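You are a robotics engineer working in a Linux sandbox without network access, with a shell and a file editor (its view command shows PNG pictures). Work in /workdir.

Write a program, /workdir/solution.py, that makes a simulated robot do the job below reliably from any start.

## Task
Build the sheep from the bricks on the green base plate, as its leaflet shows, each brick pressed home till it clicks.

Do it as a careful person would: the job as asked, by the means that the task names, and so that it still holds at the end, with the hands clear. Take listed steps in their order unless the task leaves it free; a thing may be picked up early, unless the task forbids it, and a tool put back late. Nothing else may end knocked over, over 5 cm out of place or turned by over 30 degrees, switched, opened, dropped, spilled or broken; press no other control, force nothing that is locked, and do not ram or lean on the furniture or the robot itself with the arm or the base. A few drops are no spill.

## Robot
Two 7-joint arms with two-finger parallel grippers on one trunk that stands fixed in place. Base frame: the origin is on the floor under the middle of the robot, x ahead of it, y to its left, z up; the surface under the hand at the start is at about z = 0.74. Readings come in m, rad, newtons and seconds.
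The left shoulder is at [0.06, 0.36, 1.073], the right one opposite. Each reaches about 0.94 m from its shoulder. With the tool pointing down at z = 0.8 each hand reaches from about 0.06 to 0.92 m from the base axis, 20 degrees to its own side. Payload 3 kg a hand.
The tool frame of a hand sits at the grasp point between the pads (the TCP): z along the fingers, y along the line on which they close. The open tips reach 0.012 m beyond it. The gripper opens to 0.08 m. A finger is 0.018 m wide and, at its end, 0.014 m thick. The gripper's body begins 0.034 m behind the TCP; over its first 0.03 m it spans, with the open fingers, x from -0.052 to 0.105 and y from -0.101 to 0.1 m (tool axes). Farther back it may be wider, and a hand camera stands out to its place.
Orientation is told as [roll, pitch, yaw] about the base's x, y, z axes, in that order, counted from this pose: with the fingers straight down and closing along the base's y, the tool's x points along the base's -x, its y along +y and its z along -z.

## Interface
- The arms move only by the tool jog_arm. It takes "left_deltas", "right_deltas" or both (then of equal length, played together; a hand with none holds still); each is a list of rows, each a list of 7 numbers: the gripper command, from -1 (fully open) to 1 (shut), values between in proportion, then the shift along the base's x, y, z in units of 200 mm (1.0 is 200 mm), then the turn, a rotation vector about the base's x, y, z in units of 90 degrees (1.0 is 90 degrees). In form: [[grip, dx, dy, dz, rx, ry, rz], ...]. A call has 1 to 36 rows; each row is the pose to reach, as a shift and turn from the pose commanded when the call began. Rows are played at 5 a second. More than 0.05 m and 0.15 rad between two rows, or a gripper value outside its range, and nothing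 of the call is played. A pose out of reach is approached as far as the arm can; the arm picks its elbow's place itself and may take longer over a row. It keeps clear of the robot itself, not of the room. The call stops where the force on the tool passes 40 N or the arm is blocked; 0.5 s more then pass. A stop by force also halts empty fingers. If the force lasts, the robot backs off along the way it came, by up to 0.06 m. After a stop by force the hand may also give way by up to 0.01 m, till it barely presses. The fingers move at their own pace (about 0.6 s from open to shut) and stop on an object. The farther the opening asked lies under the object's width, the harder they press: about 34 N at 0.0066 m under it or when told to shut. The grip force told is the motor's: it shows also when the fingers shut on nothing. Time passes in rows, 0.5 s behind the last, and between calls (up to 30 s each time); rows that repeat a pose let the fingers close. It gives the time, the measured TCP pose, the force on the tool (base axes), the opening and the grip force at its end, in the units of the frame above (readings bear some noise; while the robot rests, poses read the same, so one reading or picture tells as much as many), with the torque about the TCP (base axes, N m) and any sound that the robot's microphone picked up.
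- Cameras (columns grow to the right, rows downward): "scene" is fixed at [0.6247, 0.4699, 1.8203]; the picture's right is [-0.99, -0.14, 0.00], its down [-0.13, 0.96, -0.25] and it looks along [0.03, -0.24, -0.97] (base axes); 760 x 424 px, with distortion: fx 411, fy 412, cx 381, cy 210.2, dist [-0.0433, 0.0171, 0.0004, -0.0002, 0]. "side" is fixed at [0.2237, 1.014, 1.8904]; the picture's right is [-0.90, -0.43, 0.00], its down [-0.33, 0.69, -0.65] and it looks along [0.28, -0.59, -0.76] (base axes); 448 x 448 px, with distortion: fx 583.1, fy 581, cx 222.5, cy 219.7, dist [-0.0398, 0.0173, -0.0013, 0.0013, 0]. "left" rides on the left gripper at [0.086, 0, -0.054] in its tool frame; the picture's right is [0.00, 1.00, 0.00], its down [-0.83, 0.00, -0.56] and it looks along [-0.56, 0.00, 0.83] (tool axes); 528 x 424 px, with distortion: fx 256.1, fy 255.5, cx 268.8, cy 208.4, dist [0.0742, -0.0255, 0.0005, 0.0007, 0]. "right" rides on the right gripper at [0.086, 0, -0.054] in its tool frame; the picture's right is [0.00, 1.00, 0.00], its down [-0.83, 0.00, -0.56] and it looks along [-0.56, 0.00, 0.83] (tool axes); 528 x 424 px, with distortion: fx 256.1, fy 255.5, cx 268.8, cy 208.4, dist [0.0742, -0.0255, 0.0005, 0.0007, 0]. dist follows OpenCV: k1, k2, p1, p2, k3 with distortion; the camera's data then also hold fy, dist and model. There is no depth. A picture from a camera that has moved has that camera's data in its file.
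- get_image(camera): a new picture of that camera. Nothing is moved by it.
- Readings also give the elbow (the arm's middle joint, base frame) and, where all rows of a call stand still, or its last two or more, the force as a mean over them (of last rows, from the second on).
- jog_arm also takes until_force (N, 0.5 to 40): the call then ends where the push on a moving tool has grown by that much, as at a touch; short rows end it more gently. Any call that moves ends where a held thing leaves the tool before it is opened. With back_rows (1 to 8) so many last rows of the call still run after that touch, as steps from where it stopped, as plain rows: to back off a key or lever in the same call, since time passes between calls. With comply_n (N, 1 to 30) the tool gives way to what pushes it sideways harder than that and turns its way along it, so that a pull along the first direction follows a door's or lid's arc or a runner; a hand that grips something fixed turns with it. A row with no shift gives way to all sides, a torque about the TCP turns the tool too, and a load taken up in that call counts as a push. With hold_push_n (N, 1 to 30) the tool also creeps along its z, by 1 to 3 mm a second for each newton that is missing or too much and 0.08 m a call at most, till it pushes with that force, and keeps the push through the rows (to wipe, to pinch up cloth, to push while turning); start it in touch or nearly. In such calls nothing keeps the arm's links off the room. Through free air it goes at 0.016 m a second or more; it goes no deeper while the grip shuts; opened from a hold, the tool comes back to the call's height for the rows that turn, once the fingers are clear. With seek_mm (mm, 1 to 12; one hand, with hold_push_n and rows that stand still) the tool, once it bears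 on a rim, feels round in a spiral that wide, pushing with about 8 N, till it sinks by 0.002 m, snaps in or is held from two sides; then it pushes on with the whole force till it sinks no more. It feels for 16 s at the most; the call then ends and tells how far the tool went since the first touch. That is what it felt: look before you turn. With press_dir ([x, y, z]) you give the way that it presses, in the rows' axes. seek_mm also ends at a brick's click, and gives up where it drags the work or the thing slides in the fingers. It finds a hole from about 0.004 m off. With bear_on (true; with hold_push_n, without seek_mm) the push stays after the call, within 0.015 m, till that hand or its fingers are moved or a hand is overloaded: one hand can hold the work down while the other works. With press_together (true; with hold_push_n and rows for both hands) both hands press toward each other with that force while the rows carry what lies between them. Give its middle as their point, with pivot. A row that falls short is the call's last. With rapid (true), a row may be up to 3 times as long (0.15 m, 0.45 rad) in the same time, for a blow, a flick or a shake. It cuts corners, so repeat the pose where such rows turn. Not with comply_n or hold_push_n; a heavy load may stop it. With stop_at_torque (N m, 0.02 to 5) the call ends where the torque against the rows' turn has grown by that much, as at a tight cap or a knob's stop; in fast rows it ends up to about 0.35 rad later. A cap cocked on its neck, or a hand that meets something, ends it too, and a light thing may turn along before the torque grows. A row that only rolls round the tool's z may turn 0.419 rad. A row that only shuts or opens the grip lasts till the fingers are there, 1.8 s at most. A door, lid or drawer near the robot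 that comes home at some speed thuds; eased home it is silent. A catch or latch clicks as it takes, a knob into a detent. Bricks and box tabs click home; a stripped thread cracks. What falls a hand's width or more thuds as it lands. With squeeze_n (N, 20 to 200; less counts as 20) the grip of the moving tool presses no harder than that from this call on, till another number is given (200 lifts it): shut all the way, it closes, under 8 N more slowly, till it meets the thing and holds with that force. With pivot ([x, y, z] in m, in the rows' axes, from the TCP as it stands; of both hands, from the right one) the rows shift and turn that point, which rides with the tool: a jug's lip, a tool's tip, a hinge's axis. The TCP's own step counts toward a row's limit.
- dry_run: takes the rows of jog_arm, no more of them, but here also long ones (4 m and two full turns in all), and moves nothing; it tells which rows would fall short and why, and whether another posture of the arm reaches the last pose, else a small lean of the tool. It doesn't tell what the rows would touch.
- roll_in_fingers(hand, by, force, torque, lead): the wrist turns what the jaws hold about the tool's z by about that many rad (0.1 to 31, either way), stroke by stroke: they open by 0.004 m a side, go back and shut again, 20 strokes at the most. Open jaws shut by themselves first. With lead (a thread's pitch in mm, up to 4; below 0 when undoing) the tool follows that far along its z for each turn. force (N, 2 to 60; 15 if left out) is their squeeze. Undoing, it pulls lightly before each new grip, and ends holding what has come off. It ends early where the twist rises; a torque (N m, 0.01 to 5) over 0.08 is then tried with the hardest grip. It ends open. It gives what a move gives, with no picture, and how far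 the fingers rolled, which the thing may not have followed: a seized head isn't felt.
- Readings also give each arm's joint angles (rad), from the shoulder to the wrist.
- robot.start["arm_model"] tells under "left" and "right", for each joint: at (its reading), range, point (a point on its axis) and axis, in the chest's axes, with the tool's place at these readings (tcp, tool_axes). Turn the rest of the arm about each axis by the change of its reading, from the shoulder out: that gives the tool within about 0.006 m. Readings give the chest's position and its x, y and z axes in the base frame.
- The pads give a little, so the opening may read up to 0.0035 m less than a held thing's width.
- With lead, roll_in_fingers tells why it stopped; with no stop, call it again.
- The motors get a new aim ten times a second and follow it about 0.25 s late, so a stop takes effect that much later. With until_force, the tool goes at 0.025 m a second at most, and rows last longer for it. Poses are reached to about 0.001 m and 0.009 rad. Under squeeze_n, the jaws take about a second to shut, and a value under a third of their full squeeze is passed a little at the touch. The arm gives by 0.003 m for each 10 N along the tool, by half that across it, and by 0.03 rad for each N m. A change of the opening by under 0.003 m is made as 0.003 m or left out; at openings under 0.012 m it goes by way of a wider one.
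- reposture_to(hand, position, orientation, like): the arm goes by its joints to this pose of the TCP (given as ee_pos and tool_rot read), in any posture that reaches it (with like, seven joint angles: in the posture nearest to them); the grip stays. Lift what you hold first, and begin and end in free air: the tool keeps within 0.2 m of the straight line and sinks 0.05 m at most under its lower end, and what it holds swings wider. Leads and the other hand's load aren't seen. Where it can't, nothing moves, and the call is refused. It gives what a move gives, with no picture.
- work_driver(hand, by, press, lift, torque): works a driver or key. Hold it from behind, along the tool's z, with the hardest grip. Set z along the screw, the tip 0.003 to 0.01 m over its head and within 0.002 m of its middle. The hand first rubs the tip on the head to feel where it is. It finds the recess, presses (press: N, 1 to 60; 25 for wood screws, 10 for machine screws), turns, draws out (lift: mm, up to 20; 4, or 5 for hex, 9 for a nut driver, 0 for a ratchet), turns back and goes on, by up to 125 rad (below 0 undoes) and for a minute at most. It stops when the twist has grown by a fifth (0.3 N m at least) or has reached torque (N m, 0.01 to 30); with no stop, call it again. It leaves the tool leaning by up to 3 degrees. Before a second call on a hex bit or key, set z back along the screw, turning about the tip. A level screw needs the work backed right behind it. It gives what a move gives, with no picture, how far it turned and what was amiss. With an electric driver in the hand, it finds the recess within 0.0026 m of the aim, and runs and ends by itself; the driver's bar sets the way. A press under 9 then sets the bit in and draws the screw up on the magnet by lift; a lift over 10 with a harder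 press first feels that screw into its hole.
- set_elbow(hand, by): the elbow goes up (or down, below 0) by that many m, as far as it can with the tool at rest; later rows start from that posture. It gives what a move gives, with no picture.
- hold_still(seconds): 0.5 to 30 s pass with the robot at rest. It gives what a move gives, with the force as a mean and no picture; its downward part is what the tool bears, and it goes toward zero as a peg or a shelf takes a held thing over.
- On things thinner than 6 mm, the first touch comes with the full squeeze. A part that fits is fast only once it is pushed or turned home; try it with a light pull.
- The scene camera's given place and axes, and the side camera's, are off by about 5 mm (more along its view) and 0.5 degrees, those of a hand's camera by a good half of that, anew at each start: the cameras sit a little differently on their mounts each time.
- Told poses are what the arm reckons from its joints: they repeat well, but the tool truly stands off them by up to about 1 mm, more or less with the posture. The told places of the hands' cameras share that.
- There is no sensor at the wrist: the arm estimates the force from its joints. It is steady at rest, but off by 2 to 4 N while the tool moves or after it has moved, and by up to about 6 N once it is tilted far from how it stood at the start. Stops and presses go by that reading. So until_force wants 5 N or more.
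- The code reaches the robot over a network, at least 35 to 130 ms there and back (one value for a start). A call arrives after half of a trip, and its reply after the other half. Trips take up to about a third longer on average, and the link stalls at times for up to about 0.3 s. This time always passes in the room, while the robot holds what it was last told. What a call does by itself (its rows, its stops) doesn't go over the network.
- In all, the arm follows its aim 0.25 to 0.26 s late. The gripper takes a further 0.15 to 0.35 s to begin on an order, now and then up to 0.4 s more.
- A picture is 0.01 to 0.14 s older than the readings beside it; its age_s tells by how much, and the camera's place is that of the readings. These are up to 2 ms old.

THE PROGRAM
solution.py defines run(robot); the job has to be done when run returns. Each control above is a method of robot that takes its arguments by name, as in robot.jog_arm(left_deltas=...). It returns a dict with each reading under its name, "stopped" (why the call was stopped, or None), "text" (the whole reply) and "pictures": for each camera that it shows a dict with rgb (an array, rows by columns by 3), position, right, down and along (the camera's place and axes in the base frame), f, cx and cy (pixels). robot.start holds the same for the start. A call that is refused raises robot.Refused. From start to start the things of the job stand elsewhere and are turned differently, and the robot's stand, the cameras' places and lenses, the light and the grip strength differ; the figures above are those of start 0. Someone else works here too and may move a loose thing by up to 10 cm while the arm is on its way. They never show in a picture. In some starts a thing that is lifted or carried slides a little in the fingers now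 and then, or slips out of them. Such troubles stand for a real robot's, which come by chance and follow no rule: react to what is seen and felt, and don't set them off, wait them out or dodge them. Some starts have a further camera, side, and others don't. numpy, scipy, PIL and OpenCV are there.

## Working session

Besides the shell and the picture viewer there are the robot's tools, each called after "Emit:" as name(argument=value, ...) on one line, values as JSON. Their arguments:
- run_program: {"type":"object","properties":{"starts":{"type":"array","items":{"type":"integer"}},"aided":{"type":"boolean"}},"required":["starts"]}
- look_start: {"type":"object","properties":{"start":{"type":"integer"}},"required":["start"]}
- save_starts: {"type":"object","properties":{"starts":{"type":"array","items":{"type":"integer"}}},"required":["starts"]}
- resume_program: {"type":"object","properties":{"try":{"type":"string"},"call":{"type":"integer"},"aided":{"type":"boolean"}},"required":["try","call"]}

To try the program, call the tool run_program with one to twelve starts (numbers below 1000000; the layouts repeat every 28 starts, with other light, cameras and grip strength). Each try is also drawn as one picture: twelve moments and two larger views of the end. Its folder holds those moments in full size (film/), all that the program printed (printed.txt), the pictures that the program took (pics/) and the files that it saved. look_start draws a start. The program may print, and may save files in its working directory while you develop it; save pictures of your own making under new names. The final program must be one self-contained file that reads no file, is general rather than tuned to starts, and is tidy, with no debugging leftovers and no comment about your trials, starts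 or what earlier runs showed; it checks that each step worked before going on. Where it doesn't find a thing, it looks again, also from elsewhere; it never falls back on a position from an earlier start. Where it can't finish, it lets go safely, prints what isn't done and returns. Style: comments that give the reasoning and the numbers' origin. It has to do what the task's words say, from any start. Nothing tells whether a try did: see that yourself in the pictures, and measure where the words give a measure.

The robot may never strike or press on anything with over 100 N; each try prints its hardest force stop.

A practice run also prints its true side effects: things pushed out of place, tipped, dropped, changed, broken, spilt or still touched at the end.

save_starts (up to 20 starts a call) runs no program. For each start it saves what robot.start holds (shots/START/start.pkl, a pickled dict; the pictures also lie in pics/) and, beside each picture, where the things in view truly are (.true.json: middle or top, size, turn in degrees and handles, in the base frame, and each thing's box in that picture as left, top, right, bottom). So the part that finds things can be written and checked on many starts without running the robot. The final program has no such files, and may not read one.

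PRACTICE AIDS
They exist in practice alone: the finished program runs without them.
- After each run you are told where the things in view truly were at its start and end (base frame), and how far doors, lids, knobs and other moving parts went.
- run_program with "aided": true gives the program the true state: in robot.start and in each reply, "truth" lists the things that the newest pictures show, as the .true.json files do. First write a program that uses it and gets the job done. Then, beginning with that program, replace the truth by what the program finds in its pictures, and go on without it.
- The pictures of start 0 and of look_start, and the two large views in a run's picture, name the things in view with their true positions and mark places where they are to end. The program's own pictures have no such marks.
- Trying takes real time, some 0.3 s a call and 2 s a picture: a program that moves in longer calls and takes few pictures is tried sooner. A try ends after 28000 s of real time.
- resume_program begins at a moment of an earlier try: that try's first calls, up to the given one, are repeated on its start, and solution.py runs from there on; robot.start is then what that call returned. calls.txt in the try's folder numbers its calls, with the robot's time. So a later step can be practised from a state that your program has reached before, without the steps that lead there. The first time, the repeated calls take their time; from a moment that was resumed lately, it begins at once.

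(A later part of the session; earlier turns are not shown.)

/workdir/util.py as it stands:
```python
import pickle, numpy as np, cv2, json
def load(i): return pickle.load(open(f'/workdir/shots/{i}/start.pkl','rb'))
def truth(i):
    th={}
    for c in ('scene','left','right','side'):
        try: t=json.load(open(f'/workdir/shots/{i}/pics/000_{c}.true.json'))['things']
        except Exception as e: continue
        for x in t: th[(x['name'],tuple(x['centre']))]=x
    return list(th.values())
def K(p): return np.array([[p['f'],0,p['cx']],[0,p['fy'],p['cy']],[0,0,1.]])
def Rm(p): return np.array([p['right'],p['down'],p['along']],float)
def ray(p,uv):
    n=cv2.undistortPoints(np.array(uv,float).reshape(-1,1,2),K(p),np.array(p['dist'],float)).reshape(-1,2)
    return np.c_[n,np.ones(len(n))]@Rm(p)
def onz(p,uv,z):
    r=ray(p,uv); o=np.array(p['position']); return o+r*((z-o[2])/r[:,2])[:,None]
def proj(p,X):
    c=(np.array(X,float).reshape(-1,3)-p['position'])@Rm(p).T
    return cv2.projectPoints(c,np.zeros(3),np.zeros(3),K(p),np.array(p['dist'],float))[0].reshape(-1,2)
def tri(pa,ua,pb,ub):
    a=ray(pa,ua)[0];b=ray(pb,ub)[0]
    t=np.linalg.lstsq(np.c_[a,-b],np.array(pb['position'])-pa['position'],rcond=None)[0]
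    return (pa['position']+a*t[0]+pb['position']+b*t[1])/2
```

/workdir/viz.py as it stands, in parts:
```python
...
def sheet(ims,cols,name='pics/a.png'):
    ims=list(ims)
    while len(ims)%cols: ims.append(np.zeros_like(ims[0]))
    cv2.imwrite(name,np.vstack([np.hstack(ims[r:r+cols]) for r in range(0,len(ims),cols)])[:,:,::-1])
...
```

```bash
cd /workdir && python - <<'E'
import util,cv2,numpy as np,pickle
from viz import sheet
for i in range(28):
    T=util.truth(i); c=np.array([t['centre'] for t in T]); s=util.load(i)
    print(i,len(T),'ymax %.2f ymin %.2f xmax %.2f xmin %.2f'%(c[:,1].max(),c[:,1].min(),c[:,0].max(),c[:,0].min()), c[c[:,1].argmax()][:2], 'side' in s['pictures'], np.round(s['left_ee_pos'],2), np.round(s['right_ee_pos'],2))
ims=[]
for run in ('008_start1','008_start18'):
    for x in pickle.load(open(f'runs/{run}/out.pkl','rb'))[:3]: ims.append(x['pic']['rgb'][::-1,::-1])
sheet(ims,3)
print(s['arm_model']['left']['range'],s['arm_model']['right']['range'])
E
```

```text
0 16 ymax 0.58 ymin -0.13 xmax 0.83 xmin 0.40 [0.625 0.576] True [0.46 0.38 1.05] [ 0.6  -0.02  0.99]
1 16 ymax 0.65 ymin -0.01 xmax 0.87 xmin 0.47 [0.85  0.645] True [0.46 0.52 1.06] [0.48 0.06 1.03]
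2 16 ymax 0.64 ymin -0.08 xmax 0.77 xmin 0.36 [0.636 0.641] True [0.39 0.4  1.02] [ 0.48 -0.02  1.06]
3 16 ymax 0.61 ymin -0.05 xmax 0.88 xmin 0.36 [0.756 0.608] True [0.41 0.38 1.01] [0.48 0.05 1.04]
4 16 ymax 0.58 ymin -0.19 xmax 0.81 xmin 0.48 [0.662 0.585] True [0.61 0.34 1.01] [ 0.65 -0.11  1.05]
5 16 ymax 0.72 ymin -0.05 xmax 0.83 xmin 0.38 [0.381 0.723] True [0.41 0.43 1.05] [0.48 0.02 1.  ]
6 16 ymax 0.71 ymin 0.06 xmax 0.79 xmin 0.38 [0.696 0.709] True [0.42 0.51 1.07] [0.61 0.01 1.03]
7 16 ymax 0.56 ymin -0.21 xmax 0.92 xmin 0.44 [0.605 0.557] True [0.47 0.24 1.08] [ 0.5  -0.17  1.08]
8 16 ymax 0.66 ymin 0.03 xmax 0.88 xmin 0.45 [0.697 0.664] True [0.32 0.43 1.07] [0.48 0.06 0.98]
9 16 ymax 0.55 ymin -0.19 xmax 0.82 xmin 0.43 [0.442 0.554] True [0.53 0.42 1.06] [ 0.41 -0.03  1.07]
10 16 ymax 0.77 ymin 0.07 xmax 0.78 xmin 0.44 [0.502 0.767] True [0.42 0.49 1.05] [0.59 0.11 0.98]
11 16 ymax 0.55 ymin -0.08 xmax 0.86 xmin 0.39 [0.677 0.549] True [0.45 0.5  1.08] [0.64 0.01 1.08]
12 16 ymax 0.65 ymin -0.09 xmax 0.75 xmin 0.39 [0.486 0.65 ] True [0.42 0.4  1.  ] [ 0.65 -0.03  0.98]
13 16 ymax 0.65 ymin -0.07 xmax 0.78 xmin 0.37 [0.587 0.645] True [0.35 0.44 1.06] [0.52 0.04 1.01]
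14 16 ymax 0.63 ymin -0.04 xmax 0.87 xmin 0.52 [0.762 0.627] True [0.38 0.4  0.99] [0.6  0.02 1.08]
15 16 ymax 0.63 ymin -0.08 xmax 0.75 xmin 0.45 [0.653 0.628] True [0.38 0.56 1.04] [0.48 0.05 1.  ]
16 16 ymax 0.64 ymin -0.13 xmax 0.86 xmin 0.53 [0.705 0.636] True [0.43 0.37 1.  ] [ 0.48 -0.06  1.  ]
17 16 ymax 0.57 ymin -0.10 xmax 0.83 xmin 0.35 [0.67  0.569] True [0.48 0.43 1.05] [ 0.48 -0.04  1.04]
18 16 ymax 0.64 ymin -0.11 xmax 0.79 xmin 0.41 [0.428 0.638] True [0.49 0.45 1.04] [0.48 0.03 0.98]
19 16 ymax 0.69 ymin -0.08 xmax 0.85 xmin 0.49 [0.744 0.687] True [0.38 0.47 1.01] [0.48 0.02 0.98]
20 16 ymax 0.58 ymin -0.13 xmax 0.87 xmin 0.46 [0.465 0.585] True [0.47 0.52 1.04] [ 0.48 -0.05  0.98]
21 16 ymax 0.63 ymin -0.05 xmax 0.80 xmin 0.39 [0.543 0.628] True [0.55 0.42 1.01] [ 0.6  -0.01  1.01]
22 16 ymax 0.58 ymin -0.13 xmax 0.76 xmin 0.32 [0.364 0.578] True [0.39 0.37 1.07] [0.56 0.02 1.08]
23 16 ymax 0.60 ymin -0.18 xmax 0.82 xmin 0.42 [0.676 0.602] True [0.46 0.49 0.99] [ 0.57 -0.01  1.08]
24 16 ymax 0.52 ymin -0.09 xmax 0.79 xmin 0.49 [0.772 0.516] True [0.4  0.57 1.06] [0.48 0.04 1.04]
25 16 ymax 0.71 ymin 0.02 xmax 0.90 xmin 0.40 [0.861 0.713] True [0.32 0.5  1.08] [0.55 0.08 0.98]
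26 16 ymax 0.60 ymin -0.06 xmax 0.80 xmin 0.40 [0.774 0.597] True [0.43 0.45 0.98] [ 0.61 -0.04  1.08]
27 16 ymax 0.82 ymin 0.07 xmax 0.78 xmin 0.35 [0.592 0.821] True [0.39 0.55 0.98] [0.54 0.03 1.04]
[[-2.86234, 2.86234], [-1.72788, 1.72788], [-2.86234, 2.86234], [0.10472, 3.03687], [-2.86234, 2.86234], [-0.57596, 3.12414], [-3.64774, 2.07694]] [[-2.86234, 2.86234], [-1.72788, 1.72788], [-2.86234, 2.86234], [0.10472, 3.03687], [-2.86234, 2.86234], [-0.57596, 3.12414], [-3.64774, 2.07694]]
```

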